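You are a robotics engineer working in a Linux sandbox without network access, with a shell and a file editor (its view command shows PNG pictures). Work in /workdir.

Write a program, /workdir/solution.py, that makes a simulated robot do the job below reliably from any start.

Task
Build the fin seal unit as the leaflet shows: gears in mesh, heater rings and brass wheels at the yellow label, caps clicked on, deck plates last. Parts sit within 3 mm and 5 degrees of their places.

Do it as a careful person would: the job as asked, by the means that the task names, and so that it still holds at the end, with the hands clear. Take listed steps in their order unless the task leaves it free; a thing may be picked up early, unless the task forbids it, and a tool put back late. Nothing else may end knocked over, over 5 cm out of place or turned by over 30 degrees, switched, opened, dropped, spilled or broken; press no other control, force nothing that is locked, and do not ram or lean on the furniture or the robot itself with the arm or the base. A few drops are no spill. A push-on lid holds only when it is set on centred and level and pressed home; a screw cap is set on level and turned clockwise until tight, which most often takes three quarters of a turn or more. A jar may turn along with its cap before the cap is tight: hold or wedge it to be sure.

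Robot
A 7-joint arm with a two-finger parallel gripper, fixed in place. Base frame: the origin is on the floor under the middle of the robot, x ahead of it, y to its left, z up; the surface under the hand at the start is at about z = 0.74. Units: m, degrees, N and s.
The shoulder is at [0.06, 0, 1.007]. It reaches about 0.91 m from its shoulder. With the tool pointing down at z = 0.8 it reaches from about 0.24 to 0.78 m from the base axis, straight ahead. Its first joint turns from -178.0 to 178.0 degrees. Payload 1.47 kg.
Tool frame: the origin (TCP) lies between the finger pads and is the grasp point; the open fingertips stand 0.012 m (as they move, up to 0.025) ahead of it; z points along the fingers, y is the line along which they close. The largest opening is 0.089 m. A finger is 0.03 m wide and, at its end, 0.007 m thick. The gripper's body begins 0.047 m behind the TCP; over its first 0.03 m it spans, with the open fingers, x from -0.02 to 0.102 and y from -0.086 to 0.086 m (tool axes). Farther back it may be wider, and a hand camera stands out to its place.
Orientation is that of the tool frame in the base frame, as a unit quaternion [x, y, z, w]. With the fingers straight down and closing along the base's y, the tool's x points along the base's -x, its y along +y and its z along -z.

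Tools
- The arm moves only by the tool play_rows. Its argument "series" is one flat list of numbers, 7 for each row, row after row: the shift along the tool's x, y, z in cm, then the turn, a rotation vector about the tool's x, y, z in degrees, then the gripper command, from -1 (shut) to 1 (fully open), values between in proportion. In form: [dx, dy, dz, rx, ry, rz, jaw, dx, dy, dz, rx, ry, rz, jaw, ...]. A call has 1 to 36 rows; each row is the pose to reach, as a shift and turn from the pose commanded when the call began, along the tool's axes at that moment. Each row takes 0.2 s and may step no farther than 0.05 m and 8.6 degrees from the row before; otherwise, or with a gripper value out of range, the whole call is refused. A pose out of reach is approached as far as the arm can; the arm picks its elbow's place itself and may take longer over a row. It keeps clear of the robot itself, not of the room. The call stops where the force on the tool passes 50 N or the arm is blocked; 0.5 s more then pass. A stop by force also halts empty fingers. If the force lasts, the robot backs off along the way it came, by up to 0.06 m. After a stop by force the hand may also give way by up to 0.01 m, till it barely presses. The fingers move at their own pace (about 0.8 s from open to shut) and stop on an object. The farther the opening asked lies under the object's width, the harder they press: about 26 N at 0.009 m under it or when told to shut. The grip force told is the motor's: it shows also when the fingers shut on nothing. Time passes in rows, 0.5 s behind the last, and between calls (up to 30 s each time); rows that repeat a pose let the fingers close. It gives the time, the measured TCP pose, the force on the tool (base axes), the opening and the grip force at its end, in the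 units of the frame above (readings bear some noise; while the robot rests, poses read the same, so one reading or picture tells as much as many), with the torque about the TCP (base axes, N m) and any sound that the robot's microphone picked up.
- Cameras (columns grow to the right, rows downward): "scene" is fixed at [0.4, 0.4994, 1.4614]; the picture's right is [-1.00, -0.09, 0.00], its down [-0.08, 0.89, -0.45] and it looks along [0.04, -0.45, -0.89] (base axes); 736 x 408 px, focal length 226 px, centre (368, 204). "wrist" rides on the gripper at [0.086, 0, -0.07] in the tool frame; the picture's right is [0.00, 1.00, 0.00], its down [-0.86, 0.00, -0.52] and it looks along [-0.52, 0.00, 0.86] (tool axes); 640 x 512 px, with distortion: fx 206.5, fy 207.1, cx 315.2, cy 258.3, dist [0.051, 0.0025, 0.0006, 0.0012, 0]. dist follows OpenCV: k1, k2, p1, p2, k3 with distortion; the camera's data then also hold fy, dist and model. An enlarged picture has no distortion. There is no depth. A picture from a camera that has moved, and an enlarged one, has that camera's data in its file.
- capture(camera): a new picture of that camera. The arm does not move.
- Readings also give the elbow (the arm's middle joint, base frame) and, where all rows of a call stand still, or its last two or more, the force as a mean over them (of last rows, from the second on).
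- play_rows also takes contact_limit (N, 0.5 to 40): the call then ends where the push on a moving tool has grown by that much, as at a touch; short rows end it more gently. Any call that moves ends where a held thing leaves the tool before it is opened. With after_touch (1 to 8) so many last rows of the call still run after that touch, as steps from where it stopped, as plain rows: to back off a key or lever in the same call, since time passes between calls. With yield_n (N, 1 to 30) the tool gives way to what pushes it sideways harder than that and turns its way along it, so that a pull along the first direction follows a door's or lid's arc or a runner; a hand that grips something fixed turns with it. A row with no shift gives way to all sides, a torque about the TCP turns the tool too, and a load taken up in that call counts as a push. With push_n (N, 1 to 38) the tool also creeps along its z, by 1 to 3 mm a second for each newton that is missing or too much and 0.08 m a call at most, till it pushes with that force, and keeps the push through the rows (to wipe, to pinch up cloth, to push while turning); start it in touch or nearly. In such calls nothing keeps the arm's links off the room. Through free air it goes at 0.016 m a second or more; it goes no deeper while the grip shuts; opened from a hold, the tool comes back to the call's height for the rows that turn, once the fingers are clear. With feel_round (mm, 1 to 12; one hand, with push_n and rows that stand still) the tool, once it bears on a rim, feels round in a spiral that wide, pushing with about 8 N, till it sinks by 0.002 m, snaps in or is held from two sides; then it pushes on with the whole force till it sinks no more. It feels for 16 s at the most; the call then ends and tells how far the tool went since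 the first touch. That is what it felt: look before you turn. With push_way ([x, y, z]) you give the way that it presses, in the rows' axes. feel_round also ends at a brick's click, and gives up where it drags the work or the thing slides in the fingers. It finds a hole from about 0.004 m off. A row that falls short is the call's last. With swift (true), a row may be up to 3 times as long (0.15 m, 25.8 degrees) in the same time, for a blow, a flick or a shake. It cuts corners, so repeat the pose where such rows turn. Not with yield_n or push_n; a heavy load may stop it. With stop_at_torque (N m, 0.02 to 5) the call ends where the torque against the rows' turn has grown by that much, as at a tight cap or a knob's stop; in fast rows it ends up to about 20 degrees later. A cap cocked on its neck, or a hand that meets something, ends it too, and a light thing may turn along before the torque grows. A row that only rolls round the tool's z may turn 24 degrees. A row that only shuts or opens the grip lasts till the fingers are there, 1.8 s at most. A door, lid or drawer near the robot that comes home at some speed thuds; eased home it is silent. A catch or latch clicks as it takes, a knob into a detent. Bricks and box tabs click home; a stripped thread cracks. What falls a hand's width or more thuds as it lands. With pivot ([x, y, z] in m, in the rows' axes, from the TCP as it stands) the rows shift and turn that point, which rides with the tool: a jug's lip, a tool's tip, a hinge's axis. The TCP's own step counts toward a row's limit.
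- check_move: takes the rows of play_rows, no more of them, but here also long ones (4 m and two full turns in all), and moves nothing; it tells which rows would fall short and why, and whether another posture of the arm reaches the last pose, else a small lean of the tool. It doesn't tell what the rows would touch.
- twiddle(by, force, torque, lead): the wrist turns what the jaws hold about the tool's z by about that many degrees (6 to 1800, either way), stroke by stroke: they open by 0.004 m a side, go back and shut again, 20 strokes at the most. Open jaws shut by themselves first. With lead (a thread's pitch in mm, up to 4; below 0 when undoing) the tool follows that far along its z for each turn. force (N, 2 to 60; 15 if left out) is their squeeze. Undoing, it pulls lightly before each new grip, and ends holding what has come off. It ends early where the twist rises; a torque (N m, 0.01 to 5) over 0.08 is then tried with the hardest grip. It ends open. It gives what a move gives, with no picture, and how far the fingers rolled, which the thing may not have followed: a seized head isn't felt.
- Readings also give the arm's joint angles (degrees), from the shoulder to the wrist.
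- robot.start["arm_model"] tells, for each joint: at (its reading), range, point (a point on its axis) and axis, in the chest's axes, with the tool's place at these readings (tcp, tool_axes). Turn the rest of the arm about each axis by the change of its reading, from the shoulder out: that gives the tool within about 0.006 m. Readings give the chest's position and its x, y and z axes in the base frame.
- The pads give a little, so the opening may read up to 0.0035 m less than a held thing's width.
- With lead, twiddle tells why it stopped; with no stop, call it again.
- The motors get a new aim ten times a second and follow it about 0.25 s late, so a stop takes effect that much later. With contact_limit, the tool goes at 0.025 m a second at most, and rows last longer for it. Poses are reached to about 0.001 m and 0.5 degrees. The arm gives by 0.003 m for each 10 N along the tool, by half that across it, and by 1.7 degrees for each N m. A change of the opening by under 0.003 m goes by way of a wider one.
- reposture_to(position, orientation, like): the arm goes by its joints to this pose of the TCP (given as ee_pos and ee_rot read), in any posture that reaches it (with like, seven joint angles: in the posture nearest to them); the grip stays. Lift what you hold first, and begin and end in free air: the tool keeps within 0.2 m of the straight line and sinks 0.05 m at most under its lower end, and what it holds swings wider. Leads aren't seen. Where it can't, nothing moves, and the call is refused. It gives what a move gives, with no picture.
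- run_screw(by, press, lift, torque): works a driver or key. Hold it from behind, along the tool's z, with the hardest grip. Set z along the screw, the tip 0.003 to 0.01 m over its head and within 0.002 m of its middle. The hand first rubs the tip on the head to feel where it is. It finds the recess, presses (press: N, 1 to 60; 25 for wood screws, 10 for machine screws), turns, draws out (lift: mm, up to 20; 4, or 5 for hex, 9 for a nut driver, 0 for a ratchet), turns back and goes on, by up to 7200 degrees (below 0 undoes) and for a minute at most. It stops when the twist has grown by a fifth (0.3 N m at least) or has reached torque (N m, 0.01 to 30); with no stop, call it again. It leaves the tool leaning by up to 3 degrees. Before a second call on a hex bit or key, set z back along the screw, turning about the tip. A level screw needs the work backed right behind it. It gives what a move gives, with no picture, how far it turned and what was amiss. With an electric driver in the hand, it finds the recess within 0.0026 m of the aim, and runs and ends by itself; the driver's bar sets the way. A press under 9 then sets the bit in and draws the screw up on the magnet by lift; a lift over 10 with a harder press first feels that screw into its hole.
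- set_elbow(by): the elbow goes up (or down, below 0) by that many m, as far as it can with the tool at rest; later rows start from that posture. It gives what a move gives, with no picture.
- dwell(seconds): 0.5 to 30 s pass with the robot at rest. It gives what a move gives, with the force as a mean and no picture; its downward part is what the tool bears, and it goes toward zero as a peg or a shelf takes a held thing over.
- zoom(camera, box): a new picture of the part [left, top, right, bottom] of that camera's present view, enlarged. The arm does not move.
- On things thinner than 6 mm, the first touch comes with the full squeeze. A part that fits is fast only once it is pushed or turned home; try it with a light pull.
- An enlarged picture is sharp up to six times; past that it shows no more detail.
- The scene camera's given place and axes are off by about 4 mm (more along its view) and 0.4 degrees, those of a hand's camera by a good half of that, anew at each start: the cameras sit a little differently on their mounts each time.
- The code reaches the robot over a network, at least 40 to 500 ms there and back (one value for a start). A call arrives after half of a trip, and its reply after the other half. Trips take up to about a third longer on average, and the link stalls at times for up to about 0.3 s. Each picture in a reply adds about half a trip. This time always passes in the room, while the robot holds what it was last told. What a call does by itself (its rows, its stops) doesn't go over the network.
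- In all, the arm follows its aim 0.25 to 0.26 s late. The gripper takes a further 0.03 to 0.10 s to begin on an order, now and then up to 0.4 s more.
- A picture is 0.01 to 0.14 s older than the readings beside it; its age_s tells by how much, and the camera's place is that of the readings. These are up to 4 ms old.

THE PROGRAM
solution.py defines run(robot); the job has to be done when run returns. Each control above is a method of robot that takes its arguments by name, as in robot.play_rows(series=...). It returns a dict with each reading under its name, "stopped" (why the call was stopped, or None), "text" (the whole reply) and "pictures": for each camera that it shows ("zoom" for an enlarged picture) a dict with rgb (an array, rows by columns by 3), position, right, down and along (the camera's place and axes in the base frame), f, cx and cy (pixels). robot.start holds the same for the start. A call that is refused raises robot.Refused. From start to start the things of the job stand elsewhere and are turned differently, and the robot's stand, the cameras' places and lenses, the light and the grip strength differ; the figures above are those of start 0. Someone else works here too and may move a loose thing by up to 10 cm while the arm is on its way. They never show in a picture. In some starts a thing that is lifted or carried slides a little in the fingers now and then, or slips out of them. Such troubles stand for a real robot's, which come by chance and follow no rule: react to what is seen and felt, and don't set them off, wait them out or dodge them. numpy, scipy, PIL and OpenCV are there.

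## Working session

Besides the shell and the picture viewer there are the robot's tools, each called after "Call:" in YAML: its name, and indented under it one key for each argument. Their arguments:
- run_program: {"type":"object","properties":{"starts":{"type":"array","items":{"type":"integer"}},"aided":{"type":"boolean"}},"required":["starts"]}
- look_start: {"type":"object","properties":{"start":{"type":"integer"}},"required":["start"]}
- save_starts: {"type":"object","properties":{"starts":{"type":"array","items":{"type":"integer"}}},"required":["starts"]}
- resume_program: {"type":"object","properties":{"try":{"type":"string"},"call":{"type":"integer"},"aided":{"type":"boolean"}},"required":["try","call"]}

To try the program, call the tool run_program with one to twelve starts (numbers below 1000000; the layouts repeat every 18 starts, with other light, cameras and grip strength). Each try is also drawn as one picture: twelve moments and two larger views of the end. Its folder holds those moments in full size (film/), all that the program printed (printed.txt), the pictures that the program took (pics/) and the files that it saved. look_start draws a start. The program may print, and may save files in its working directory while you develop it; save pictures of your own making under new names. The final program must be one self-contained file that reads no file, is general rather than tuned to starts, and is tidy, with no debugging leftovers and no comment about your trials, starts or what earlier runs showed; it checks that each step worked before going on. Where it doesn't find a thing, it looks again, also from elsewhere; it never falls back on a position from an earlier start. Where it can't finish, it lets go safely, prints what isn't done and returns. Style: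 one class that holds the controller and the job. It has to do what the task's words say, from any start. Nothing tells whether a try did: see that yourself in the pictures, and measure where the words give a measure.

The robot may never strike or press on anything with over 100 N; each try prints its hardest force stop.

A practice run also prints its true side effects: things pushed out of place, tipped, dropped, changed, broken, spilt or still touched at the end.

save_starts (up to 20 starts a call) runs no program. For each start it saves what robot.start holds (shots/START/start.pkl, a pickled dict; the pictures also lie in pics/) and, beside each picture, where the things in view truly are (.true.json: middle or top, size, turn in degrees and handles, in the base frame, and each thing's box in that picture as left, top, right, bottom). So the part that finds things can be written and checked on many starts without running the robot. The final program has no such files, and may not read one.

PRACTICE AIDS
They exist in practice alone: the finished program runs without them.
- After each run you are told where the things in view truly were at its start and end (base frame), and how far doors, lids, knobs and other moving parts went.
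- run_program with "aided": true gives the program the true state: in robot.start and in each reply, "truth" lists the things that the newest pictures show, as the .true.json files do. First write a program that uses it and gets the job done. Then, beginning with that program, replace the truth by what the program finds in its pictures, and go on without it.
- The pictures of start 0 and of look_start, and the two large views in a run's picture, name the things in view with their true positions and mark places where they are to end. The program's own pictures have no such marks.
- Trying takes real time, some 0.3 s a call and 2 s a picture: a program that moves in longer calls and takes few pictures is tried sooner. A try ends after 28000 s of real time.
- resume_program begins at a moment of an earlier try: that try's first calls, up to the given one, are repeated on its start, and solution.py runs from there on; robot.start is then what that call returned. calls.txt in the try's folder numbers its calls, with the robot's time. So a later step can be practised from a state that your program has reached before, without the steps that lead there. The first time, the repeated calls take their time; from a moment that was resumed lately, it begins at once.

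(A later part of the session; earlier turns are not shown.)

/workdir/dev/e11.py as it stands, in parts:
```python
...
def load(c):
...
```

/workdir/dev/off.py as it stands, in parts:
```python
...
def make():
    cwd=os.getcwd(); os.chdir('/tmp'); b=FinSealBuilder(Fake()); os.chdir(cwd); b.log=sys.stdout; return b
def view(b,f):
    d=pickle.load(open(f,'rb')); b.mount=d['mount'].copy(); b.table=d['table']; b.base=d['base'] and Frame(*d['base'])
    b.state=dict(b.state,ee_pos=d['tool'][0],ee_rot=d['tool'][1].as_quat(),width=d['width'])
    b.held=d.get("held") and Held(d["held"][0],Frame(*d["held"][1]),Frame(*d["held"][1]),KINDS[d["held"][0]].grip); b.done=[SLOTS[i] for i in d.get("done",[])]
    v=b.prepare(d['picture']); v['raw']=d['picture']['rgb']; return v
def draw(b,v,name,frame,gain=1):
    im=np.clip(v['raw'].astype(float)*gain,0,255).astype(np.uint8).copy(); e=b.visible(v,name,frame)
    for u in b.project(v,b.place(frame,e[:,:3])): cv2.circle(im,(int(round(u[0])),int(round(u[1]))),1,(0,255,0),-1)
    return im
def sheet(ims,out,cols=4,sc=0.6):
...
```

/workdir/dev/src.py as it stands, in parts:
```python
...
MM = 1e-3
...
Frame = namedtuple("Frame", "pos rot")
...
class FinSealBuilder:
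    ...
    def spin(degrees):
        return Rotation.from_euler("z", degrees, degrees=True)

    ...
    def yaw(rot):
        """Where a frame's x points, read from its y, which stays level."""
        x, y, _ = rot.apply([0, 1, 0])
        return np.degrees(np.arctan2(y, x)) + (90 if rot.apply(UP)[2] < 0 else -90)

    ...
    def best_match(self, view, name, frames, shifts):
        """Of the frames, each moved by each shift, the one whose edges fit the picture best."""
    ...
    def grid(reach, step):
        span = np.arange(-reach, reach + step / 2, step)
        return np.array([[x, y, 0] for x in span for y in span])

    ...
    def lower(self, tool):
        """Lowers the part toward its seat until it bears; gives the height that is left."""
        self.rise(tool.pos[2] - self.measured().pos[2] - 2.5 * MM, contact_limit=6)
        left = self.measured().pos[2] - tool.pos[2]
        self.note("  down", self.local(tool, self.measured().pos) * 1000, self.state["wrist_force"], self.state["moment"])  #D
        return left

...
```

```bash
cd /workdir && sed -n 1340,1770p dev/src.py
```

```text
            ways += [(self.spin(np.degrees(np.arctan2(up[1], up[0])) + turn).apply([1, 0, 0]), width,
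                      np.linspace(low, high, 5)[:, None] * UP) for turn in range(0, 360, 15)]
        return ways

    def stray_poses(self, part):
        """The tool's poses that pinch the part, each with the width and with how well the pads cover it."""
        frame = part["frame"]
        for closing, width, points in self.pinches(part["name"], frame):
            y = frame.rot.apply(closing)
            if abs(y[2]) > 0.6:
                continue
            roll = Rotation.from_euler("x", -np.arcsin(y[2]))
            for tilt in range(-30, 61, 10):
                rot = self.downward(np.degrees(np.arctan2(y[1], y[0])) + 90) * roll * Rotation.from_euler(
                    "y", tilt, degrees=True)
                seen = rot.inv().apply(self.place(frame, points))
                for aside, depth in itertools.product((-8 * MM, 0, 8 * MM), np.array([4, 7, 10, 14]) * MM):
                    tip = np.r_[seen.mean(0)[:2] + [aside, 0], seen[:, 2].min() + depth]
                    inside = np.minimum(0.015 - abs(seen[:, 0] - tip[0]), tip[2] - seen[:, 2])
                    cover = min(self.ramp(inside, 0, 6 * MM).sum() / 4, 1)
                    if cover > 0.3:
                        yield Frame(rot.apply(tip - self.fingertip(width) * UP), rot), width, cover

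    def laying(self, name, hold, width):
        """The hand's attitude that sets the part down most nearly upright, and the part's lean then."""
        ups = self.attitudes.inv().apply(UP)
        corners = self.hand_corners(width)
        hand = ((corners @ ups.T).min(axis=(1, 2)) - HAND_MARGINS[:, None]).min(0)
        room = hand - (self.shell(name, hold, 6 * MM) @ ups.T).min(0)
        upright = ups @ hold.rot.apply(UP)
        lean = np.degrees(np.arccos(np.clip(abs(upright) if name in REVERSIBLE else upright, -1, 1)))
        best = np.argmin(lean + 5 * abs(ups[:, 0]) + 15 * abs(ups[:, 1]) + 1e5 * np.maximum(MM - room, 0))
        return self.attitudes[best], lean[best]

    def choose_pinch(self, part):
        """A pose and width for taking a stray, if any: room for the hand, a sure grip, a way to set it upright."""
        name, frame = part["name"], part["frame"]
        obstacles = np.vstack([self.obstacles(part), self.shell(name, frame)])
        obstacles = obstacles[np.linalg.norm(obstacles - self.middle(part), axis=1) < 0.3]
        tried, rated = self.failed_at(self.middle(part)), []
        for tool, width, cover in self.stray_poses(part):
            lowest = (self.hand_corners(width) @ tool.rot.as_matrix()[2]).min(axis=(1, 2)) + tool.pos[2]
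            if ((lowest - HAND_MARGINS).min() > self.table + MM and abs(self.wrist_turn(tool)) < WRIST_TURN
                    and min(self.spare_reach(tool), self.spare_reach(self.lifted(tool, 0.05))) > 0):
                lean = self.laying(name, self.chain(self.invert(tool), frame), width)[1]
                again = sum((tool.rot * before.rot.inv()).magnitude() < np.radians(25) for before in tried)
                rated.append((40 * cover - max(lean, 10) - 0.15 * (180 - self.lean(tool.rot)) - 25 * again, tool, width))
        best = (-np.inf,)
        for rating, tool, width in sorted(rated, key=lambda way: -way[0]):
            if rating < best[0]:
                break
            room = 3.5 * MM
            for pose in (tool, self.backed(tool, 0.015), self.backed(tool, 0.03), self.lifted(self.backed(tool, 0.03), 0.03)):
                if rating - self.crowding(room) > best[0]:
                    room = min(room, self.clearances(pose, width + FINGER_GAP, obstacles).min())
            if rating - self.crowding(room) > best[0]:
                best = rating - self.crowding(room), room, tool, width
        if len(best) == 1 or best[1] < -MM or len(tried) % 4 == 3:
            return None
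        self.note("pinch", len(rated), best[0], "room", best[1] * 1000, "width", best[3], "turn", self.wrist_turn(best[2]), "x,y up", np.degrees(np.arcsin(best[2].rot.as_matrix()[2, :2])), "lean after", self.laying(name, self.chain(self.invert(best[2]), frame), best[3])[1])  #D
        return best[2:]

    @staticmethod
    def crowding(room):
        return 1e4 * (3.5 * MM - room) + 8e4 * max(MM - room, 0)

    def backed(self, tool, by):
        return Frame(self.place(tool, -by * UP), tool.rot)

    def way_out(self, part):
        """The least sideways shift after which nothing is over the part; none where it is on a shaft."""
        surface = self.surface(part["name"])
        under = self.place(part["frame"], surface[part["frame"].rot.apply(surface[:, 3:])[:, 2] < 0.1, :3])
        tree, obstacles = cKDTree(under[:, :2]), self.obstacles(part)
        for shift in sorted(self.grid(0.014, 2 * MM), key=np.linalg.norm):
            gap, nearest = tree.query(obstacles[:, :2] - shift[:2], distance_upper_bound=2.5 * MM)
            near = np.isfinite(gap)
            if not (obstacles[near, 2] > under[nearest[near], 2] + 6 * MM).any():
                return shift
        return np.zeros(3)

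    def reach_in(self, part, tool, opening):
        """Brings the fingers gently down their own length to a pose beside the part."""
        before = self.backed(tool, 0.03)
        self.travel(self.lifted(self.raised(before), max(before.pos[2] - self.table - 0.1, 0)))
        self.opening = opening
        if not self.play([self.lifted(before, 0.03), before], contact_limit=8):
            raise Trouble(f"something stands over the {part['name']}")
        self.settle(before, MM)
        self.play([Frame(self.aim.pos + tool.pos - before.pos, self.aim.rot)], contact_limit=6)
        self.note("at stray", self.local(self.measured(), tool.pos) * 1000, self.state["joint angles"])  #D
        self.look(self.span(part["name"], part["frame"], 0.02))  #D
        if np.linalg.norm(self.measured().pos - tool.pos) > 5 * MM:
            raise Trouble(f"the fingers met something beside the {part['name']}")

    def pushes(self, part, obstacles):
        """Ways to push a part into the open with one finger: the tool's first pose, the opening and the shift."""
        middle, shell = self.middle(part), self.shell(part["name"], part["frame"])
        tree = cKDTree(obstacles[obstacles[:, 2] > shell[:, 2].min() + 4 * MM])

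        def freedom(bearing):
            gaps = tree.query(middle + np.outer(np.linspace(0.01, PUSH, 9), self.spin(bearing).apply([1, 0, 0])))[0]
            return gaps.min() + 0.3 * min(gaps[-1], 0.03)

        for bearing in sorted(np.arange(0, 360, 15) + self.yaw(self.base.rot), key=freedom)[-8:]:
            way, across = self.spin(bearing).apply(np.eye(3)[:2])
            for turn, opening, side, aside in itertools.product(
                    (0, 90, 180, 270), (0.0, 0.03, 0.06, FULL_OPENING), (-1, 1), np.arange(-4, 5, 2) * MM):
                half = 0.015 if turn % 180 == 0 else 0.008 + 0.007 * (opening == 0)
                tip = middle - way * (((middle - shell) @ way).max() + half + 4 * MM) + aside * across - 2 * MM * UP
                rot = self.downward(bearing + turn)
                tool = Frame(tip - rot.apply([0, side * (opening / 2 + 0.004), self.fingertip(opening)]), rot)
                if abs(self.wrist_turn(tool)) < WRIST_TURN and self.spare_reach(self.lifted(tool, 0.03)) > 0:
                    yield freedom(bearing) - 0.3 * abs(aside), tool, opening, PUSH * way

    def nudge(self, part):
        """Pushes a part that the fingers cannot get round out into the open."""
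        obstacles = self.obstacles(part)
        obstacles = obstacles[np.linalg.norm(obstacles - self.middle(part), axis=1) < 0.3]
        shell, tried, best = self.shell(part["name"], part["frame"]), self.failed_at(self.middle(part)), (-np.inf,)
        for rating, tool, opening, shift in sorted(self.pushes(part, obstacles), key=lambda push: -push[0]):
            rating -= 0.005 * sum(np.linalg.norm(tool.pos[:2] - before.pos[:2]) < 0.01 for before in tried)
            room = min(self.clearances(tool, opening, shell).min(), 3 * MM)
            for share in (0, 0.5, 1, 0.25, 0.75):
                if room > -MM and rating + 4 * room > best[0]:
                    room = min(room, self.clearances(Frame(tool.pos + share * shift, tool.rot), opening, obstacles).min())
            if room > -MM and rating + 4 * room > best[0]:
                best = rating + 4 * room, tool, opening, shift
        if len(best) == 1:
            raise Trouble(f"the fingers cannot get at the {part['name']}")
        _, tool, opening, shift = best
        self.note("nudge", best[0] * 1000, self.local(self.base, tool.pos) * 1000, self.yaw(tool.rot) - self.yaw(self.base.rot), opening, self.base.rot.inv().apply(shift) * 1000)  #D
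        self.failures.append((self.focus, tool))
        self.reach_in(part, tool, opening)
        self.play([Frame(self.aim.pos + shift, self.aim.rot)], contact_limit=8)
        self.look(self.span(part["name"], part["frame"], 0.06))  #D
        self.play([Frame(self.aim.pos - 0.04 * shift, self.aim.rot)])
        self.rise_clear()
        part.update(frame=Frame(part["frame"].pos + 0.8 * shift, part["frame"].rot), stray=True)
        return part

    def rescue(self, part):
        """Takes a stray from where it fell and lays it on the table, as upright as one grip allows."""
        name, self.focus = part["name"], self.middle(part)
        found = self.hunt(name, self.focus, KINDS[name].radius + 0.04)
        if not found:
            raise Trouble(f"the {name} is not where it was seen")
        part = min(found, key=lambda new: np.linalg.norm(self.middle(new) - self.focus))
        self.focus = self.middle(part)
        if not self.is_awkward(part):
            return part
        pinch, shift = self.choose_pinch(part), self.way_out(part)
        if pinch is None:
            return self.nudge(part)
        tool, width = pinch
        self.reach_in(part, tool, width + FINGER_GAP)
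        self.close_on(part, tool, width)
        aside = Frame(self.aim.pos + shift + 2 * MM * UP, self.aim.rot)
        if not self.play([aside, self.lifted(aside, max(self.table + 0.13 - aside.pos[2], 0.02))], contact_limit=15):
            self.play([tool], contact_limit=8)
            self.held = None
            raise Trouble(f"the {name} is caught")
        return self.put_down()

    # ---------------------------------------------------------------- putting down

    def free_spot(self, attitude):
        """The tool's pose for laying the part in the hand on a bare place, well within reach."""
        name, hold, _, width = self.held
        room = cv2.distanceTransform(self.bare, cv2.DIST_L2, 3) * MAP_STEP
        obstacles, steep = self.obstacles(), self.lean(attitude) < 160
        tree, here = cKDTree(obstacles[:, :2]), self.polar(self.aim.pos)[1]
        turns = (0, 45, -45, 90, -90) if steep else (self.wrist_turn(self.aim),)
        spots = []
        for radius, bearing, turn in itertools.product(np.arange(0.48 if steep else 0.4, 0.68, 0.02),
                                                       here + np.arange(-90, 91, 2.5), turns):
            rot = self.spin(bearing + turn) * attitude
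            points = self.shell(name, Frame(np.zeros(3), rot * hold.rot), 0.012)
            offset = self.around(radius, bearing, self.table) - np.r_[points.mean(0)[:2], points[:, 2].min()]
            tool, rim = Frame(offset - rot.apply(hold.pos), rot), (points + offset)[:, :2]
            gap = min(self.on_map(room, rim).min(), 0.05)
            if gap > 0.008 and self.spare_reach(self.lifted(tool, 0.06)) > 0.01:
                gap = min(gap, tree.query(rim)[0].min())
                spots.append((gap - (gap < 0.008) - 0.02 * np.linalg.norm(tool.pos[:2] - self.aim.pos[:2])
                              - 5e-5 * abs(turn), tool))
        for rating, tool in sorted(spots, key=lambda spot: -spot[0]):
            if rating > -0.5 and self.clearances(tool, width + 0.012, obstacles).min() > 0.01:
                return tool
        raise Trouble("there is no free place on the table")

    def put_down(self):
        """Lays the part in the hand on a free place, as upright as can be; gives it as a loose part."""
        name, hold, _, width = self.held
        attitude, lean = self.laying(name, hold, width)
        for _ in range(3):
            tool = self.free_spot(attitude)
            self.travel(self.raised(tool))
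            self.play([self.lifted(tool, 0.06), self.lifted(tool, -6 * MM)], contact_limit=4)
            frame = self.chain(self.measured(), hold)
            self.note("put down", frame.pos * 1000, "lean", lean, "left", (self.measured().pos - tool.pos) * 1000, self.state["joint angles"])  #D
            if self.measured().pos[2] < tool.pos[2] + 0.012 + 0.02 * (name == "deck plate"):
                break
            col, row = ((frame.pos[:2] - self.map_corner) / MAP_STEP).astype(int)
            self.bare[row - 10:row + 11, col - 10:col + 11] = 0
        self.let_go(self.backed(self.aim, 0.02))
        part = {"name": name, "frame": frame, "score": 1.0, "stray": lean > 10}
        if not part["stray"]:
            part["frame"] = self.flat(self.middle(part), self.yaw(frame.rot))
        self.look(self.span(name, frame, 0.03))  #D
        self.loose.append(part)
        return part

    def let_go(self, by_way_of=None):
        """Opens the fingers just clear of whatever is between them and goes up."""
        self.held = None
        self.set_fingers(min(max(self.state["width"] + FINGER_GAP, self.opening), FULL_OPENING))
        if by_way_of:
            self.play([by_way_of])
        self.rise_clear()

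    # ---------------------------------------------------------------- fitting

    def tool_for(self, goal):
        """The tool's pose that brings the part in the hand to the goal."""
        return self.leaned(self.chain(goal, self.invert(self.held.frame)), goal.pos)

    def choose_pose(self, slot):
        """Of the turns at which the part fits its place, the one that leaves the hand most room."""
        kind, seat = KINDS[slot.name], self.seat(slot)
        turns = [0] if slot.name == "deck plate" else np.arange(0, 360, 360 / (kind.teeth or 45))
        tools = [self.tool_for(Frame(seat.pos, self.spin(turn) * seat.rot)) for turn in turns]
        obstacles = self.obstacles(slot)
        tool = max(tools, key=lambda tool: self.rate(tool, kind.grip + 0.008, obstacles))
        self.note("place rating", 1000 * self.rate(tool, kind.grip + 0.008, obstacles), self.wrist_turn(tool), self.polar(tool.pos)[0], 1000 * np.minimum(self.clearances(tool, kind.grip + 0.008, obstacles), 0.02), "lean", np.degrees(np.arccos(-tool.rot.apply(UP)[2] - 1e-9)))  #D
        return tool

    def base_in_place(self):
        """Whether a look past the held part shows the base where it was."""
        view = self.look(self.span("base", self.base, 0.01), 230)
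        frame, share = self.fit([view], "base", self.base, (3 * MM, 3 * MM, 0, 0, 0, 2), (2 * MM, MM, MM))
        self.note("base", share, self.local(self.base, frame.pos) * 1000, self.yaw(frame.rot) - self.yaw(self.base.rot))  #D
        return share > 0.35 and np.linalg.norm(frame.pos - self.base.pos) < 1.2 * MM

    def measure_hold(self):
        """Measures how the part sits in the fingers now: it may have turned, slid or tipped on the way."""
        (name, _, hold, _), tool = self.held, self.measured()
        kind, frame = KINDS[name], self.chain(tool, hold)
        view = self.look(self.span(name, frame, 0.01))
        phases = np.arange(-4, 5) * 40 / kind.teeth if kind.teeth else [0]
        slides = self.grid(9 * MM, 0.5 * MM)[:, [0, 2, 1]]
        ranges, turn = (MM, 0.7 * MM, 0.5 * MM), 3.0 if kind.teeth else 0.0

        def spun(frame):
            return [Frame(frame.pos, frame.rot * self.spin(phase)) for phase in phases]

        level = self.best_match(view, name, spun(frame), tool.rot.apply(slides[np.abs(slides[:, 2]) < 1e-6]))
        level, share = self.fit([view], name, level, (2 * MM, 0.5 * MM, 0.05 * MM, 0, 0, turn), ranges, tool.rot)
        tips = [self.turned(level, tool.pos, tool.rot.apply([0, tip, 0])) for tip in np.arange(-20, 21, 2.5)]
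        free = self.best_match(view, name, tips, tool.rot.apply(slides))
        free = self.best_match(view, name, spun(free), tool.rot.apply(self.grid(MM, 0.5 * MM)[:, [0, 2, 1]]))
        free, free_share = self.fit([view], name, free, (2 * MM, 0.5 * MM, 2 * MM, 0, 2, turn), ranges, tool.rot)
        for f, sh in ((level, share), (free, free_share)):  #D
            self.note("hold", sh, (self.local(tool, f.pos) - hold.pos) * 1000, (tool.rot.inv() * f.rot * hold.rot.inv()).as_rotvec(degrees=True), "w", self.state["width"])  #D
        now = self.chain(self.invert(tool), free if free_share > share + 0.15 else level)
        now.pos[1] = hold.pos[1]
        self.held = self.held._replace(frame=now)
        middle = self.place(now, [0, 0, kind.height])
        if max(share, free_share) < 0.4 or abs(middle[0]) > 8 * MM or now.rot.apply(UP)[2] > -np.cos(np.radians(6)):
            raise Trouble(f"the {name} sits badly in the fingers")

    def lower(self, tool):
        """Lowers the part toward its seat until it bears; gives the height that is left."""
        self.rise(tool.pos[2] - self.measured().pos[2] - 2.5 * MM, contact_limit=6)
        left = self.measured().pos[2] - tool.pos[2]
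        self.note("  down", self.local(tool, self.measured().pos) * 1000, self.state["wrist_force"], self.state["moment"])  #D
        return left

    def wiggle(self, slot, on_top):
        """Presses lightly and works the part about, till the bore or the teeth find their way."""
        teeth, start = KINDS[slot.name].teeth, self.aim
        pivot = self.place(start, self.held.frame.pos)
        swing = 180 / teeth if teeth and not on_top else 0.8
        reach = 2 * MM if on_top else 0.6 * MM
        poses = []
        for angle in np.linspace(0, 4 * np.pi, 19):
            pose = self.turned(start, pivot, swing * np.sin(angle / 2) * UP)
            poses.append(Frame(pose.pos + reach * np.array([np.cos(angle), np.sin(angle), 0]) - 1.5 * MM * UP, pose.rot))
        self.play(poses + [start])

    def press(self, reach):
        """Presses down, at most twice, until a click is heard."""
        for depth in (reach, 4 * MM):
            if not self.clicked:
                self.rise(-depth, contact_limit=24)
                self.note("  press", self.local(self.base, self.measured().pos) * 1000, self.state["wrist_force"], self.clicked)  #D

    def press_from_above(self, slot):
        """Presses a cap that has not clicked in the grip with the shut fingertips."""
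        top = self.seat(slot).pos + (KINDS["cap"].height + self.fingertip(0.0)) * UP
        obstacles = self.obstacles(slot)
        tool = max((self.leaned(Frame(top, self.downward(heading)), top) for heading in range(0, 360, 10)),
                   key=lambda tool: self.rate(tool, 0.0, obstacles))
        self.opening = 0.0
        self.travel(self.raised(tool))
        self.settle(self.lifted(tool, 0.01))
        self.press(0.018)
        self.rise_clear()
        if not self.clicked:
            print("A cap is pressed onto its shaft but was not heard to click.")

    def insert(self, slot, tool):
        """Brings the part down its shaft or onto its pins; tells whether it got to its seat."""
        entry = {"idler": STUB_TOP, "deck plate": PIN_TOP}.get(slot.name, SHAFT_TOP) - slot.z
        home = {"cap": 4 * MM, "deck plate": 2.2 * MM}.get(slot.name, 3.5 * MM)
        self.play([self.lifted(tool, entry + 0.012)], contact_limit=6)
        self.measure_hold()
        tool = self.nearest_pose(slot, tool)
        self.settle(self.lifted(tool, entry + 4 * MM), lever=0.15 if slot.name == "deck plate" else 0.06)
        self.note("over", self.local(self.measured(), self.lifted(tool, entry + 4 * MM).pos) * 1000, self.state["joint angles"])  #D
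        self.clicked = False
        left = self.lower(tool)
        for _ in range(2):
            if left > home:
                self.wiggle(slot, left > entry - 2 * MM)
                left = self.lower(tool)
        return left <= home

    def install(self, slot):
        """Carries the part in the hand to the unit and leaves it on its seat."""
        self.focus = self.seat(slot).pos
        self.travel(self.raised(self.choose_pose(slot)))
        if not self.base_in_place():
            self.locate_base()
            self.travel(self.raised(self.choose_pose(slot)))
        tool = self.choose_pose(slot)
        if not any(self.insert(slot, tool) for _ in range(3)):
            raise Trouble(f"the {slot.name} does not go home")
        if slot.name == "cap":
            self.press(8 * MM)
        self.let_go()
        if not self.is_seated(slot):
            raise Trouble(f"the {slot.name} is not seen on its seat")

    def is_seated(self, slot):
        """Whether a look from where the hand is shows the part on its seat."""
        kind, seat = KINDS[slot.name], self.seat(slot)
        view = self.look(self.span(slot.name, seat, 0.02))
        turns = np.arange(9) * 40 / kind.teeth if kind.teeth else [0]
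        frame = self.best_match(view, slot.name, [Frame(seat.pos, self.spin(turn) * seat.rot) for turn in turns],
                                self.grid(MM, 0.5 * MM))
        freedom = (0.5 * MM, 0.5 * MM, MM, 0, 0, 3.0 if kind.teeth else 0.0)
        frame, share = self.fit([view], slot.name, frame, freedom, (MM, 0.7 * MM, 0.5 * MM))
        self.note("seated", share, (frame.pos - seat.pos) * 1000)  #D
        return share > 0.5 and np.linalg.norm(frame.pos - seat.pos) < 3.5 * MM

    def has_landed(self, slot):
        """Whether one of the strays lies just where the part belongs; if so, it counts as fitted."""
        seat = self.seat(slot)
        for part in self.loose:
            off = self.chain(self.invert(seat), part["frame"])
            turn = self.lean(off.rot) / 8 if KINDS[slot.name].band else np.degrees(off.rot.magnitude()) / 2
            if part["name"] == slot.name and turn < 1 and np.linalg.norm(off.pos) < 4.5 * MM:
                self.forget(part)
                return True
        return False

    def nearest_pose(self, slot, tool):
        """The pose next to the given one that brings the part, as it is now held, to its seat."""
        seat, kind = self.seat(slot), KINDS[slot.name]
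        turn = self.yaw(tool.rot * self.held.frame.rot) - self.yaw(seat.rot)
        turn -= self.wrap(turn, 360 / kind.teeth if kind.teeth else 360 if slot.name == "deck plate" else 1)
        return self.tool_for(Frame(seat.pos, self.spin(turn) * seat.rot))

    # ---------------------------------------------------------------- the job

    def recover(self, name):
        """Frees the hand after a step that did not work, and sees how things lie now."""
        self.failures.append((self.focus, self.aim))
        focus = self.focus
        if self.held:
            self.put_down()
        self.let_go()
        self.hunt(name, focus)

    def fill(self, slot):
        """Fetches and fits one part, trying again where a step does not work."""
        self.clicked = False
        for attempt in range(ATTEMPTS):
            try:
                if attempt:
                    self.recover(slot.name)
                if not self.has_landed(slot):
                    self.fetch(slot.name)
                    self.install(slot)
                if slot.name == "cap" and not self.clicked:
                    self.press_from_above(slot)
                self.done.append(slot)
                return
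            except (Trouble, self.robot.Refused) as trouble:
                print(f"{slot.name}: {trouble}")
                self.note("TROUBLE", trouble)  #D
        raise Trouble(f"the {slot.name} could not be fitted")

    def withdraw(self):
        """Lays down whatever is held and takes the hand up and away from the unit."""
        if self.held:
            self.put_down()
        self.let_go()
        bearing = self.polar(self.aim.pos)[1]
        self.travel(Frame(self.around(0.4, bearing, self.table + 0.28), self.downward(bearing + 90)))

    def build(self):
        try:
            self.locate_base()
            for slot in SLOTS:
                self.note("==", slot)  #D
                self.fill(slot)
        except (Trouble, self.robot.Refused) as trouble:
            print(f"Stopped: {trouble}. Not fitted:", ", ".join(slot.name for slot in SLOTS[len(self.done):]))
        try:
            self.withdraw()
        except (Trouble, self.robot.Refused) as trouble:
            print(f"The hand could not withdraw: {trouble}")


def run(robot):
    FinSealBuilder(robot).build()
```

```bash
cd /workdir && ls runs | tail -20; cat dev/sh.py; cat dev/lg.sh; cat dev/tr.sh; cat dev/exp_rec.py; cat dev/bx.sh; head -12 /tmp/p1.py; cut -c1-260 runs/018_start1015/log.txt | head -40; cat runs/018_start1015/printed.txt | head
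```

```text
015_start0
016_start54
016_start55
016_start56
016_start57
016_start58
016_start59
016_start60
016_start61
016_start62
016_start63
016_start64
016_start65
017_start1
018_start1012
018_start1013
018_start1014
018_start1015
018_start1016
018_start1017
from off import *
run,tag=sys.argv[1:3]; cols=int(sys.argv[3]) if len(sys.argv)>3 else 5; sc=float(sys.argv[4]) if len(sys.argv)>4 else 0.5
fs=[]
for t in tag.split(','):
    if t[0].isdigit():
        a,_,b=t.partition('-'); fs+=[f for k in range(int(a),int(b or a)+1) for f in glob.glob(f'runs/{run}/v{k:03d}_*.pkl')]
    else: fs+=sorted(glob.glob(f'runs/{run}/v*_{t}.pkl'))
sheet([(pickle.load(open(f,'rb'))['picture']['rgb'],os.path.basename(f)[:-4]) for f in fs],'pics/a.png',cols,sc)
#!/bin/bash
# usage: lg.sh run t0 t1 [width]
grep -vE "^(time_s|ee_|wrist_|moment|width|grasp_f|joint|elbow|chest|stopped in|heard)|time_s|place rating|grasp way|finger room" runs/$1/log.txt | awk -v a=$2 -v b=$3 '{t=substr($1,2)+0; if (t>=a && t<=b) print}' | sed -e 's/stopped in row/row/; s/the force on the tool changed.*tool got/touch/; s/; the commanded pose is now the measured one//' | awk '!($3=="lying" && $(NF-7)+0<0.25 && $(NF-7)!~/\[/ && 0)' | cut -c1-${4:-150}
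#!/bin/bash
# usage: tr.sh runglob before after
for r in runs/$1; do echo "#### $r"; grep -vE "^(time_s|ee_|wrist_|moment|width|grasp_f|joint|elbow|chest|stopped in|heard)|time_s|place rating|grasp way" $r/log.txt | sed -e 's/stopped in row/row/; s/the force on the tool changed.*tool got/touch/; s/; the commanded pose is now the measured one//' | grep -B${2:-3} -A${3:-3} TROUBLE | cut -c1-${4:-170}; done


ATTEMPTS = 5
ODDS = {"cap": 0.7, "spacer": 0.8, "heater ring": 0.4, "idler": 0.3, "steel gear": 0.15, "deck plate": 0.2}


class Exp(FinSealBuilder):
    def __init__(self, robot):
        super().__init__(robot)
        self.rng = np.random.default_rng(int(abs(self.lens["f"] * 1000 + self.aim.pos[0] * 1e5)) % 100000)
        self.seen = set()

    def install(self, slot):
        rng = self.rng
        if slot not in self.seen and rng.random() < ODDS.get(slot.name, 0.25):
            self.seen.add(slot)
            goal, unit = self.raised(self.choose_pose(slot)), rng.random() < 0.45
            self.rise_clear()
            path = self.arc(self.aim, goal)
            n = len(path) - 1 - int(rng.integers(0, 3)) if unit else int(rng.integers(0, max(len(path) - 4, 1)))
            n = max(n, 1)
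            self.play(path[:n], 0.048)
            self.held, series, last = None, [], self.aim
            for i, pose in enumerate((path[n:] + [goal] * 3)[:3]):
                w = 2 * (KINDS[slot.name].grip + 0.006) / FULL_OPENING - 1
                series += [*100 * self.local(self.aim, pose.pos), *(self.aim.rot.inv() * pose.rot).as_rotvec(degrees=True), w]
                last = pose
            self.state = self.robot.play_rows(series=[float(x) for x in series])
            self.aim, self.focus = last, path[min(n, len(path) - 1)].pos
            self.note("DROP", slot.name, unit, self.local(self.base, self.focus) * 1000, self.state.get("heard"))
            raise Trouble("dropped on purpose")
        self.seen.add(slot)
        super().install(slot)


def run(robot):
    Exp(robot).build()
#!/bin/bash
cd /workdir; python3 dev/build.py; cat dev/$1 >> solution.py; python3 -c "import ast;ast.parse(open('solution.py').read())"
s=open('/workdir/dev/src.py').read()
def rep(a,b,n=1):
    global s
    assert s.count(a)==n,(s.count(a),a)
    s=s.replace(a,b)
rep("""        self.bare = np.zeros((MAP_SIZE, MAP_SIZE), bool)
""","""        self.bare = np.zeros((MAP_SIZE, MAP_SIZE), np.uint8)
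        self.tabletop = np.zeros((MAP_SIZE, MAP_SIZE), np.float32)
""")
rep("""        return float(shape * ring(name, *kind.band).mean() * self.ramp(ring("table", *beyond).mean(), 0.15, 0.6))
""","""        score = float(shape * ring(name, *kind.band).mean() * self.ramp(ring("table", *beyond).mean(), 0.15, 0.6))
        return max(score, 0) ** 0.5 if name == "idler" else score
[1s p0]    posture None [82.7, 19.7, 1.6, 72.9, -0.5, 87.4, -89.8]
[3s p1]    posture None [103.0, 19.7, 3.9, 73.1, -1.3, 87.3, -88.9]
[5s p2]    posture None [60.5, 20.0, 1.5, 72.6, -0.4, 87.6, -90.0]
[7s p3]    posture None [38.9, 19.8, 1.1, 72.7, -0.3, 87.5, -89.9]
[9s p4]    posture None [17.4, 19.9, 0.8, 72.5, -0.4, 87.6, -89.8]
[11s p5]    posture None [-6.2, 19.8, 2.7, 72.8, -0.8, 87.6, -89.6]
[12s p6]    posture None [-28.7, 19.5, 3.2, 73.2, -0.8, 87.3, -89.3]
[12s p7] base 0.787 [440.1 459.8 740. ] [0.54 0.  ]
[12s p7] leaflet [436.1 651.8] [712.1 379.8] [0.7  0.71 0.  ]
[12s p7] map [('deck ', 0.89, 348, 314), ('deck ', 0.86, 263, 259), ('steel', 1.0, 151, 393), ('steel', 1.0, 245, 528), ('steel', 1.0, 198, 594), ('steel', 0.99, 134, 521), ('brass', 1.0, 585, 172), ('brass', 0.99, 521, 94), ('green', 0.98, 548, 276), ('green'
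[50s p12] calibrated 0.378 [446.89 462.65 734.82] -223.168 [-0.06 -0.44  0.37] [ 0.12 -1.18  7.07]
[53s p12]    posture None [52.0, 27.4, 0.7, 61.6, -0.3, 90.8, 90.4]
[56s p13]    posture None [76.9, 28.0, -4.2, 60.8, 2.0, 91.4, 88.9]
[58s p14]    posture None [100.0, 28.0, -5.7, 60.8, 2.6, 91.4, 88.7]
Stopped: it found no way there; nothing moved. Not fitted: steel gear, steel gear, steel gear, steel gear, idler, heater ring, heater ring, spacer, spacer, brass wheel, brass wheel, green wheel, green wheel, cap, cap, cap, cap, deck plate, deck plate
```

```bash
cd /workdir && cat dev/off.py; python3 dev/sh.py 018_start1015 8-12 3 0.8; ls runs/018_start1015 | head -40
```

```text
import sys,glob,pickle,time,json,os,io; sys.path.insert(0,'/workdir/dev')
from src import *
import src
from PIL import Image
class Fake:
    def __init__(s): s.start=pickle.load(open('/workdir/shots/0/start.pkl','rb'))
def make():
    cwd=os.getcwd(); os.chdir('/tmp'); b=FinSealBuilder(Fake()); os.chdir(cwd); b.log=sys.stdout; return b
def view(b,f):
    d=pickle.load(open(f,'rb')); b.mount=d['mount'].copy(); b.table=d['table']; b.base=d['base'] and Frame(*d['base'])
    b.state=dict(b.state,ee_pos=d['tool'][0],ee_rot=d['tool'][1].as_quat(),width=d['width'])
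    b.held=d.get("held") and Held(d["held"][0],Frame(*d["held"][1]),Frame(*d["held"][1]),KINDS[d["held"][0]].grip); b.done=[SLOTS[i] for i in d.get("done",[])]
    v=b.prepare(d['picture']); v['raw']=d['picture']['rgb']; return v
def draw(b,v,name,frame,gain=1):
    im=np.clip(v['raw'].astype(float)*gain,0,255).astype(np.uint8).copy(); e=b.visible(v,name,frame)
    for u in b.project(v,b.place(frame,e[:,:3])): cv2.circle(im,(int(round(u[0])),int(round(u[1]))),1,(0,255,0),-1)
    return im
def sheet(ims,out,cols=4,sc=0.6):
    w,h=int(640*sc),int(512*sc); rows=(len(ims)+cols-1)//cols; S=np.zeros((h*rows,w*cols,3),np.uint8)
    for i,im in enumerate(ims):
        t=None
        if isinstance(im,tuple): im,t=im
        k=min(w/im.shape[1],h/im.shape[0]); im=cv2.resize(im,None,fx=k,fy=k,interpolation=cv2.INTER_AREA)[:h,:w].copy()
        if t: cv2.putText(im,str(t),(3,13),0,0.45,(255,255,0),1)
        S[(i//cols)*h:(i//cols)*h+im.shape[0],(i%cols)*w:(i%cols)*w+im.shape[1]]=im
    Image.fromarray(S).save(out)
calls.txt
film
film.png
log.txt
pics
printed.txt
solution.py
v001_view_at.pkl
v002_view_at.pkl
v003_view_at.pkl
v004_view_at.pkl
v005_view_at.pkl
v006_view_at.pkl
v007_view_at.pkl
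v008_measure_base.pkl
v009_measure_base.pkl
v010_measure_base.pkl
v011_measure_base.pkl
v012_measure_base.pkl
v013_view_at.pkl
v014_view_at.pkl
v015_view_at.pkl
```

View /workdir/pics/a.png

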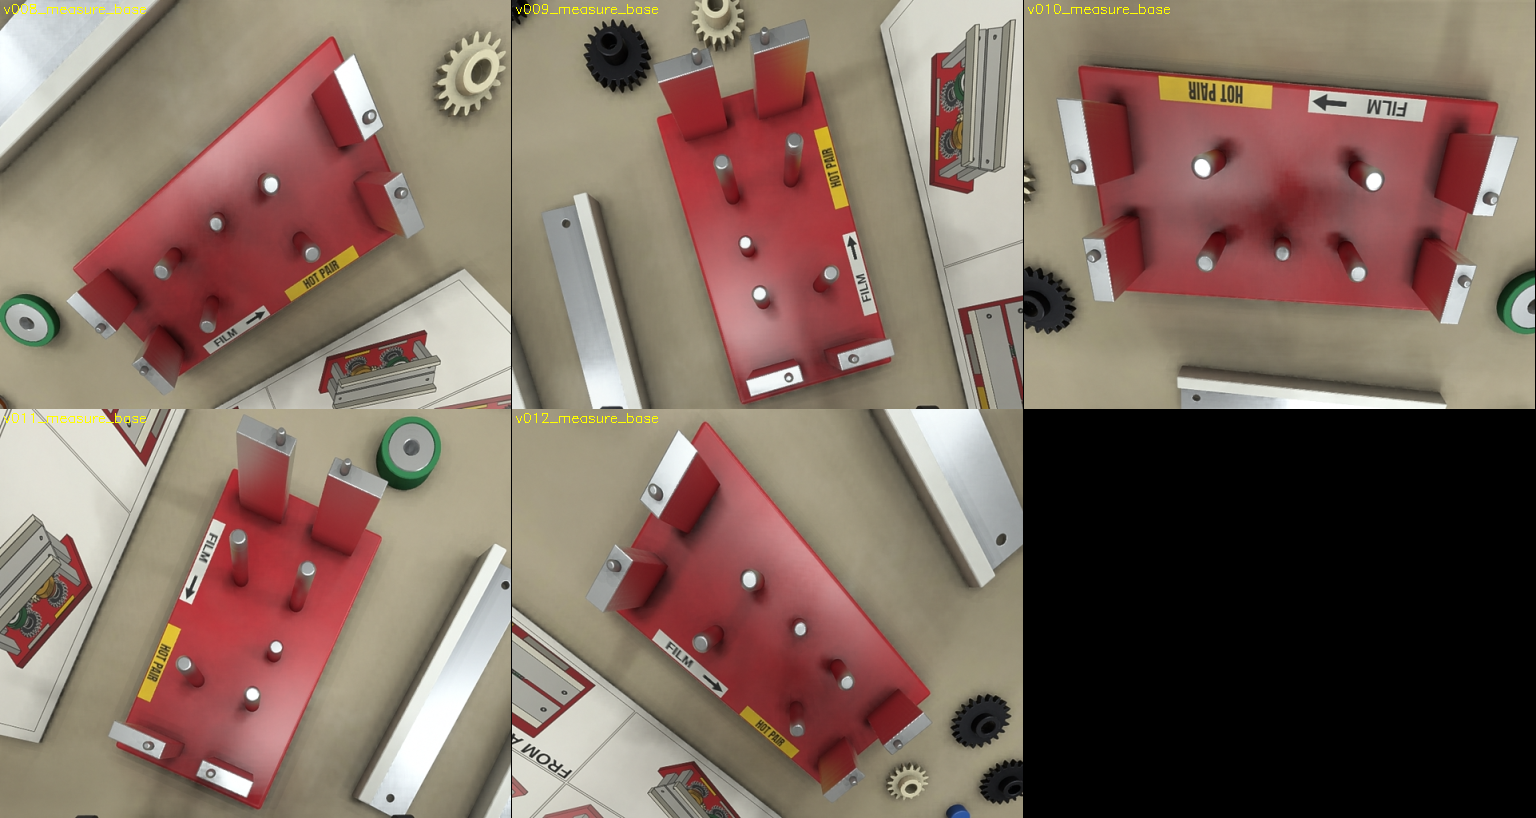

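```bash
cd /workdir && cat > dev/e19.py <<'EOF'
from off import *
b=make(); r=sys.argv[1]
fs=sorted(glob.glob(f'runs/{r}/v*_measure_base.pkl'))[:5]
views=[view(b,f) for f in fs]
d=pickle.load(open(fs[0],'rb')); print([t for t in (d['truth'] or []) if 'base' in str(t).lower()][:1])
print('guess',b.base.pos*1000,b.yaw(b.base.rot))
turned = [Frame(b.base.pos, b.spin(t) * b.base.rot) for t in np.arange(-3, 3.1, 0.5)]
for v in views:
    f=b.best_match(v,'base',turned,b.grid(12*MM,MM)); print(f.pos*1000,b.yaw(f.rot))
frame=b.best_match(views[2],'base',turned,b.grid(12*MM,MM))
sheet([draw(b,v,'base',b.base) for v in views[:3]]+[draw(b,v,'base',frame) for v in views[:3]],'pics/a.png',3,0.8)
EOF
python3 dev/e19.py 018_start1015
```

```text
[{'name': 'fin seal base', 'centre': [0.446, 0.46, 0.783], 'size': [0.25, 0.136, 0.087], 'yaw': 136.0, 'tilt': 0, 'foot_top_z': [0.74, 0.827]}]
guess [440.1 459.8 740. ] -222.5
[441.1 456.8 740. ] -223.50000000000003
[441.1 462.8 740. ] -223.50000000000003
[447.1 464.8 740. ] -223.50000000000003
[451.1 460.8 740. ] -223.50000000000003
[448.1 454.8 740. ] -223.50000000000003
```

View /workdir/pics/a.png

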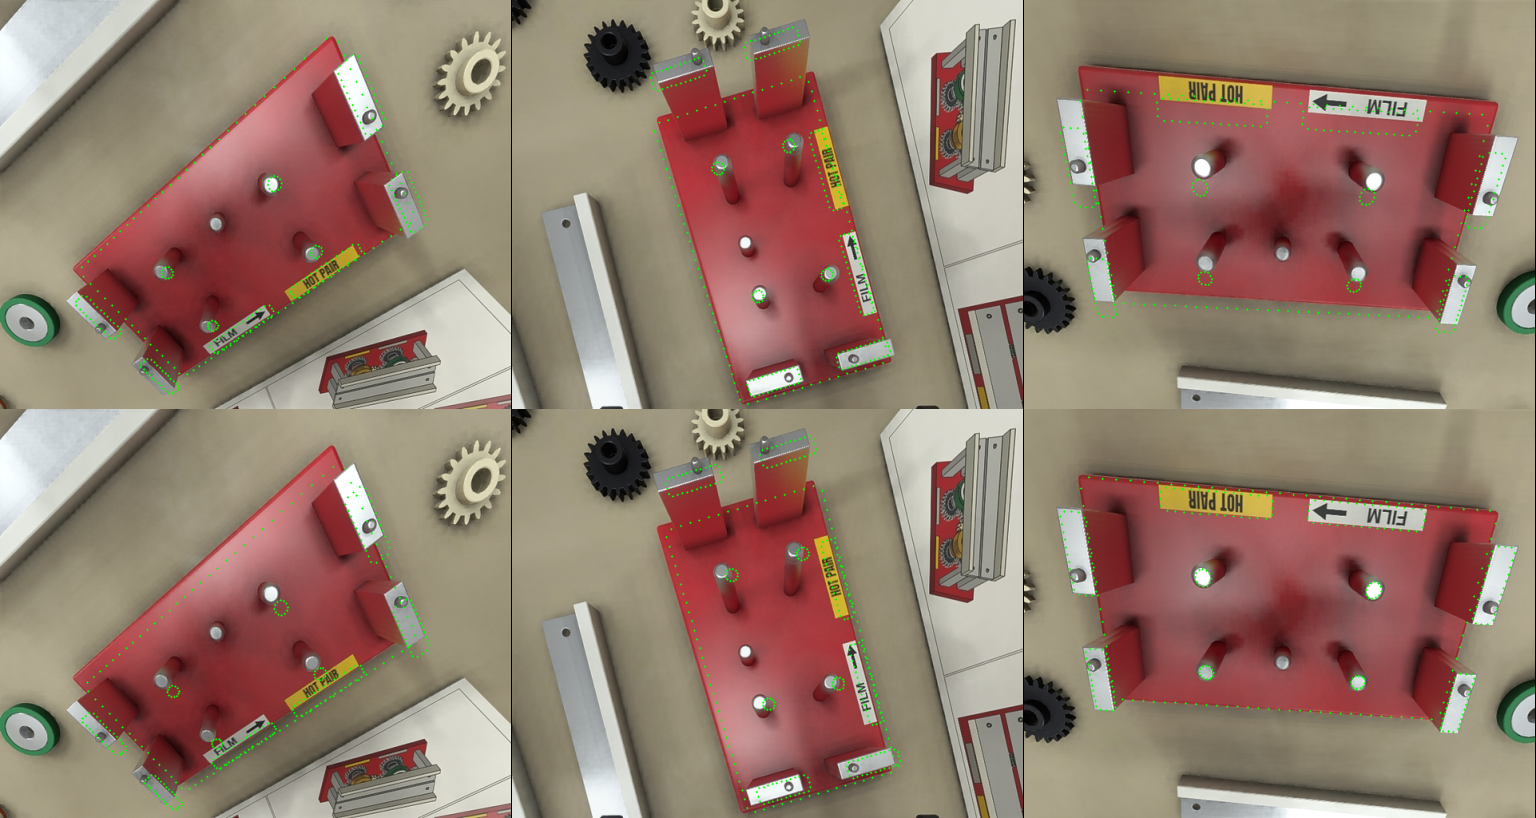

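```bash
cd /workdir && dev/lg.sh 018_start1016 940 1190 190 | grep -v "lying" | head -90; cat runs/018_start1016/printed.txt
```

```text
[940s p130] hold 0.921 [ 0.04  0.44 -0.07] [ 0. -0. -0.] w 0.049
[940s p130] hold 0.944 [ 0.71  0.49 -0.83] [0.   0.13 0.  ] w 0.049
[945s p130] over [ 0.37 -0.58  0.07] [-8.5, 26.0, 10.4, 104.3, -5.8, 50.4, -47.3]
[947s p130]   down [ 0.   -0.08 -0.07] [-2.2, 1.1, 3.0] [0.03, 0.07, 0.03]
[950s p131] seated 0.918 [1.02 0.4  1.59]
[950s p131] == Slot(name='green wheel', xy=(-0.045, 0.025), z=0.05, turn=0)
[954s p132] sight [('brass', 0.55, 455, -274), ('brass', 0.55, 457, -274), ('brass', 0.54, 454, -273), ('brass', 0.55, 455, -273), ('brass', 0.55, 457, -273), ('green', 0.94, 457, -273)]
[960s p133] measured green wheel 0.989 [ 456.4  -272.42  739.26] 0.0 moved [-0.24  0.65  0.  ]
[966s p133] gripped 0.049 27.8 [0.3, 0.3, 0.5] [-0.02, 0.01, 0.0] [-0.96  0.42  0.37]
[971s p134] base 0.871 [0.22 0.41 0.  ] -0.024
[973s p135] hold 0.933 [-0.51  0.4  -0.05] [ 0. -0. -0.] w 0.049
[973s p135] hold 0.956 [ 0.58  0.55 -1.32] [-0.    0.31  0.  ] w 0.049
[979s p135] over [ 0.61  0.52 -0.55] [-1.8, 34.7, 3.5, 89.8, -2.4, 55.4, -12.8]
[981s p135]    stopped: row 1: touch heard None F [-0.5, 0.2, 0.0] [672.7  10.4 815.5] [-1.8, 36.9, 3.4, 90.7, -2.5, 52.3, -12.7]
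[981s p135]   down [-0.32 -0.03  0.05] [-0.5, 0.2, 0.0] [0.06, 0.01, 0.02]
[984s p136] seated 0.897 [ 1.34 -0.22  1.5 ]
[984s p136] == Slot(name='cap', xy=(0.045, -0.025), z=0.063, turn=0)
[989s p137] sight [('cap', 0.97, 703, 248), ('cap', 0.98, 721, 298)]
[994s p138] measured cap 1.0 [702.48 247.14 739.26] 0.0 moved [-0.75 -0.63  0.  ]
[994s p138] bore -0.426
[1000s p138] gripped 0.022 28.0 [0.7, 0.0, 0.6] [0.02, 0.0, -0.04] [-0.09 -0.49  0.88]
[1005s p139] base 0.587 [-0.34  0.19  0.  ] -0.0
[1008s p140] hold 0.765 [-0.55 -0.06  0.  ] [-0.  0.  0.] w 0.022
[1008s p140] hold 0.962 [-0.53  0.52  0.87] [0.   3.25 0.  ] w 0.022
[1013s p140] over [-0.65 -0.56 -0.56] [-9.7, 29.0, 2.6, 97.8, -3.5, 56.0, -27.9]
[1015s p140]    stopped: row 1: touch heard None F [-0.1, 0.2, 0.2] [626.2 -80.  838.7] [-9.7, 29.4, 2.6, 98.3, -3.6, 55.2, -27.8]
[1015s p140]   down [-0.21 -0.17 -6.61] [-0.1, 0.2, 0.2] [0.03, 0.04, -0.01]
[1021s p140]    stopped: row 1: touch heard None F [-2.6, 2.1, 1.7] [625.7 -80.  833.8] [-9.5, 29.9, 2.5, 98.4, -3.9, 54.8, -27.6]
[1021s p140]   down [-0.39 -0.36 -1.69] [-2.6, 2.1, 1.7] [0.08, 0.06, 0.02]
[1022s p140]   press [ 43.96 -22.98  92.54] [-9.1, 2.6, 10.8] False
[1023s p140]   press [ 43.58 -22.17  91.04] [-9.6, 3.4, 16.4] False
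[1026s p141] seated 0.915 [-0.68 -0.03 -0.16]
[1034s p141]   press [ 43.93 -24.18 102.04] [-7.7, 0.9, 14.3] False
[1035s p141]   press [ 43.93 -24.08 101.94] [-11.0, 1.4, 22.0] False
[1036s p141] == Slot(name='cap', xy=(0.045, 0.025), z=0.063, turn=0)
[1040s p142] sight [('cap', 0.86, 722, 297)]
[1045s p143] measured cap 0.982 [720.43 296.95 739.26] 0.0 moved [-1.15 -0.32  0.  ]
[1045s p143] bore -0.395
[1050s p143] gripped 0.022 27.7 [0.3, -0.3, 0.1] [0.04, 0.02, 0.02] [-0.76 -0.45 -0.54]
[1059s p143]    stopped: row 5: touch heard None F [0.7, 0.0, 0.5] [655.3 333.9 770.6] [13.6, 46.5, 16.6, 91.3, -1.1, 26.7, -34.9]
[1059s p143] put down [654.3  332.02 739.05] lean 0.0 left [ 1.33 -0.43 -0.2 ] [13.6, 46.5, 16.6, 91.3, -1.1, 26.7, -34.9]
[1067s p145] sight [('cap', 0.98, 655, 333)]
[1072s p146] measured cap 0.966 [654.52 331.98 739.26] 0.0 moved [ 0.02 -0.88  0.  ]
[1072s p146] bore -0.387
[1077s p146] gripped 0.021 28.1 [-0.2, -0.1, -1.0] [-0.01, 0.01, 0.0] [0.64 0.84 1.18]
[1084s p146] DROP cap True [ 45.2   24.48 140.  ] None
[1084s p146] TROUBLE dropped on purpose
[1119s p154] pinch 136 0.303 room 3.5 width 0.022 turn -47.793 x,y up [  0.   -14.99] lean after 23.458
[1141s p154] at stray [-0.74 -0.37 -0.2 ] [-2.2, 50.5, -1.6, 78.5, 18.0, 41.8, 33.1]
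[1143s p155] gripped 0.022 27.8 [0.6, 0.1, -0.1] [0.04, 0.0, 0.0] [-0.68 -0.55 -0.05]
[1160s p155]    stopped: row 5: touch heard None F [0.3, 0.8, 0.8] [511.7 227.1 767.3] [80.4, 76.3, -52.9, 144.0, 0.7, -78.8, 59.3]
[1160s p155] put down [523.21 232.89 744.4 ] lean 23.458 left [1.21 0.79 0.76] [80.4, 76.3, -52.9, 144.0, 0.7, -78.8, 59.3]
[1165s p156]    mend [90.5, 58.1, -72.2, 156.3, -17.8, -74.0, 57.2]
[1170s p156]    posture None [26.8, -10.6, -0.1, 158.9, 0.1, -33.5, 0.0]
[1174s p157]    mend [3.3, 44.5, 42.4, 67.4, 151.1, -78.1, -28.6]
[1182s p157]    posture None [16.8, 4.3, 7.9, 103.3, -0.6, 72.5, 133.3]
steel gear: the steel gear does not lie as it was seen
heater ring: dropped on purpose
heater ring: dropped on purpose
spacer: dropped on purpose
brass wheel: dropped on purpose
A cap is pressed onto its shaft but was not heard to click.
cap: dropped on purpose
cap: dropped on purpose
deck plate: dropped on purpose
deck plate: the deck plate slipped out of the fingers
deck plate: the deck plate slipped out of the fingers
deck plate: the fingers met something beside the deck plate
deck plate: the fingers met something beside the deck plate
deck plate: the deck plate is not between the fingers
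Stopped: the deck plate could not be fitted. Not fitted: deck plate
```

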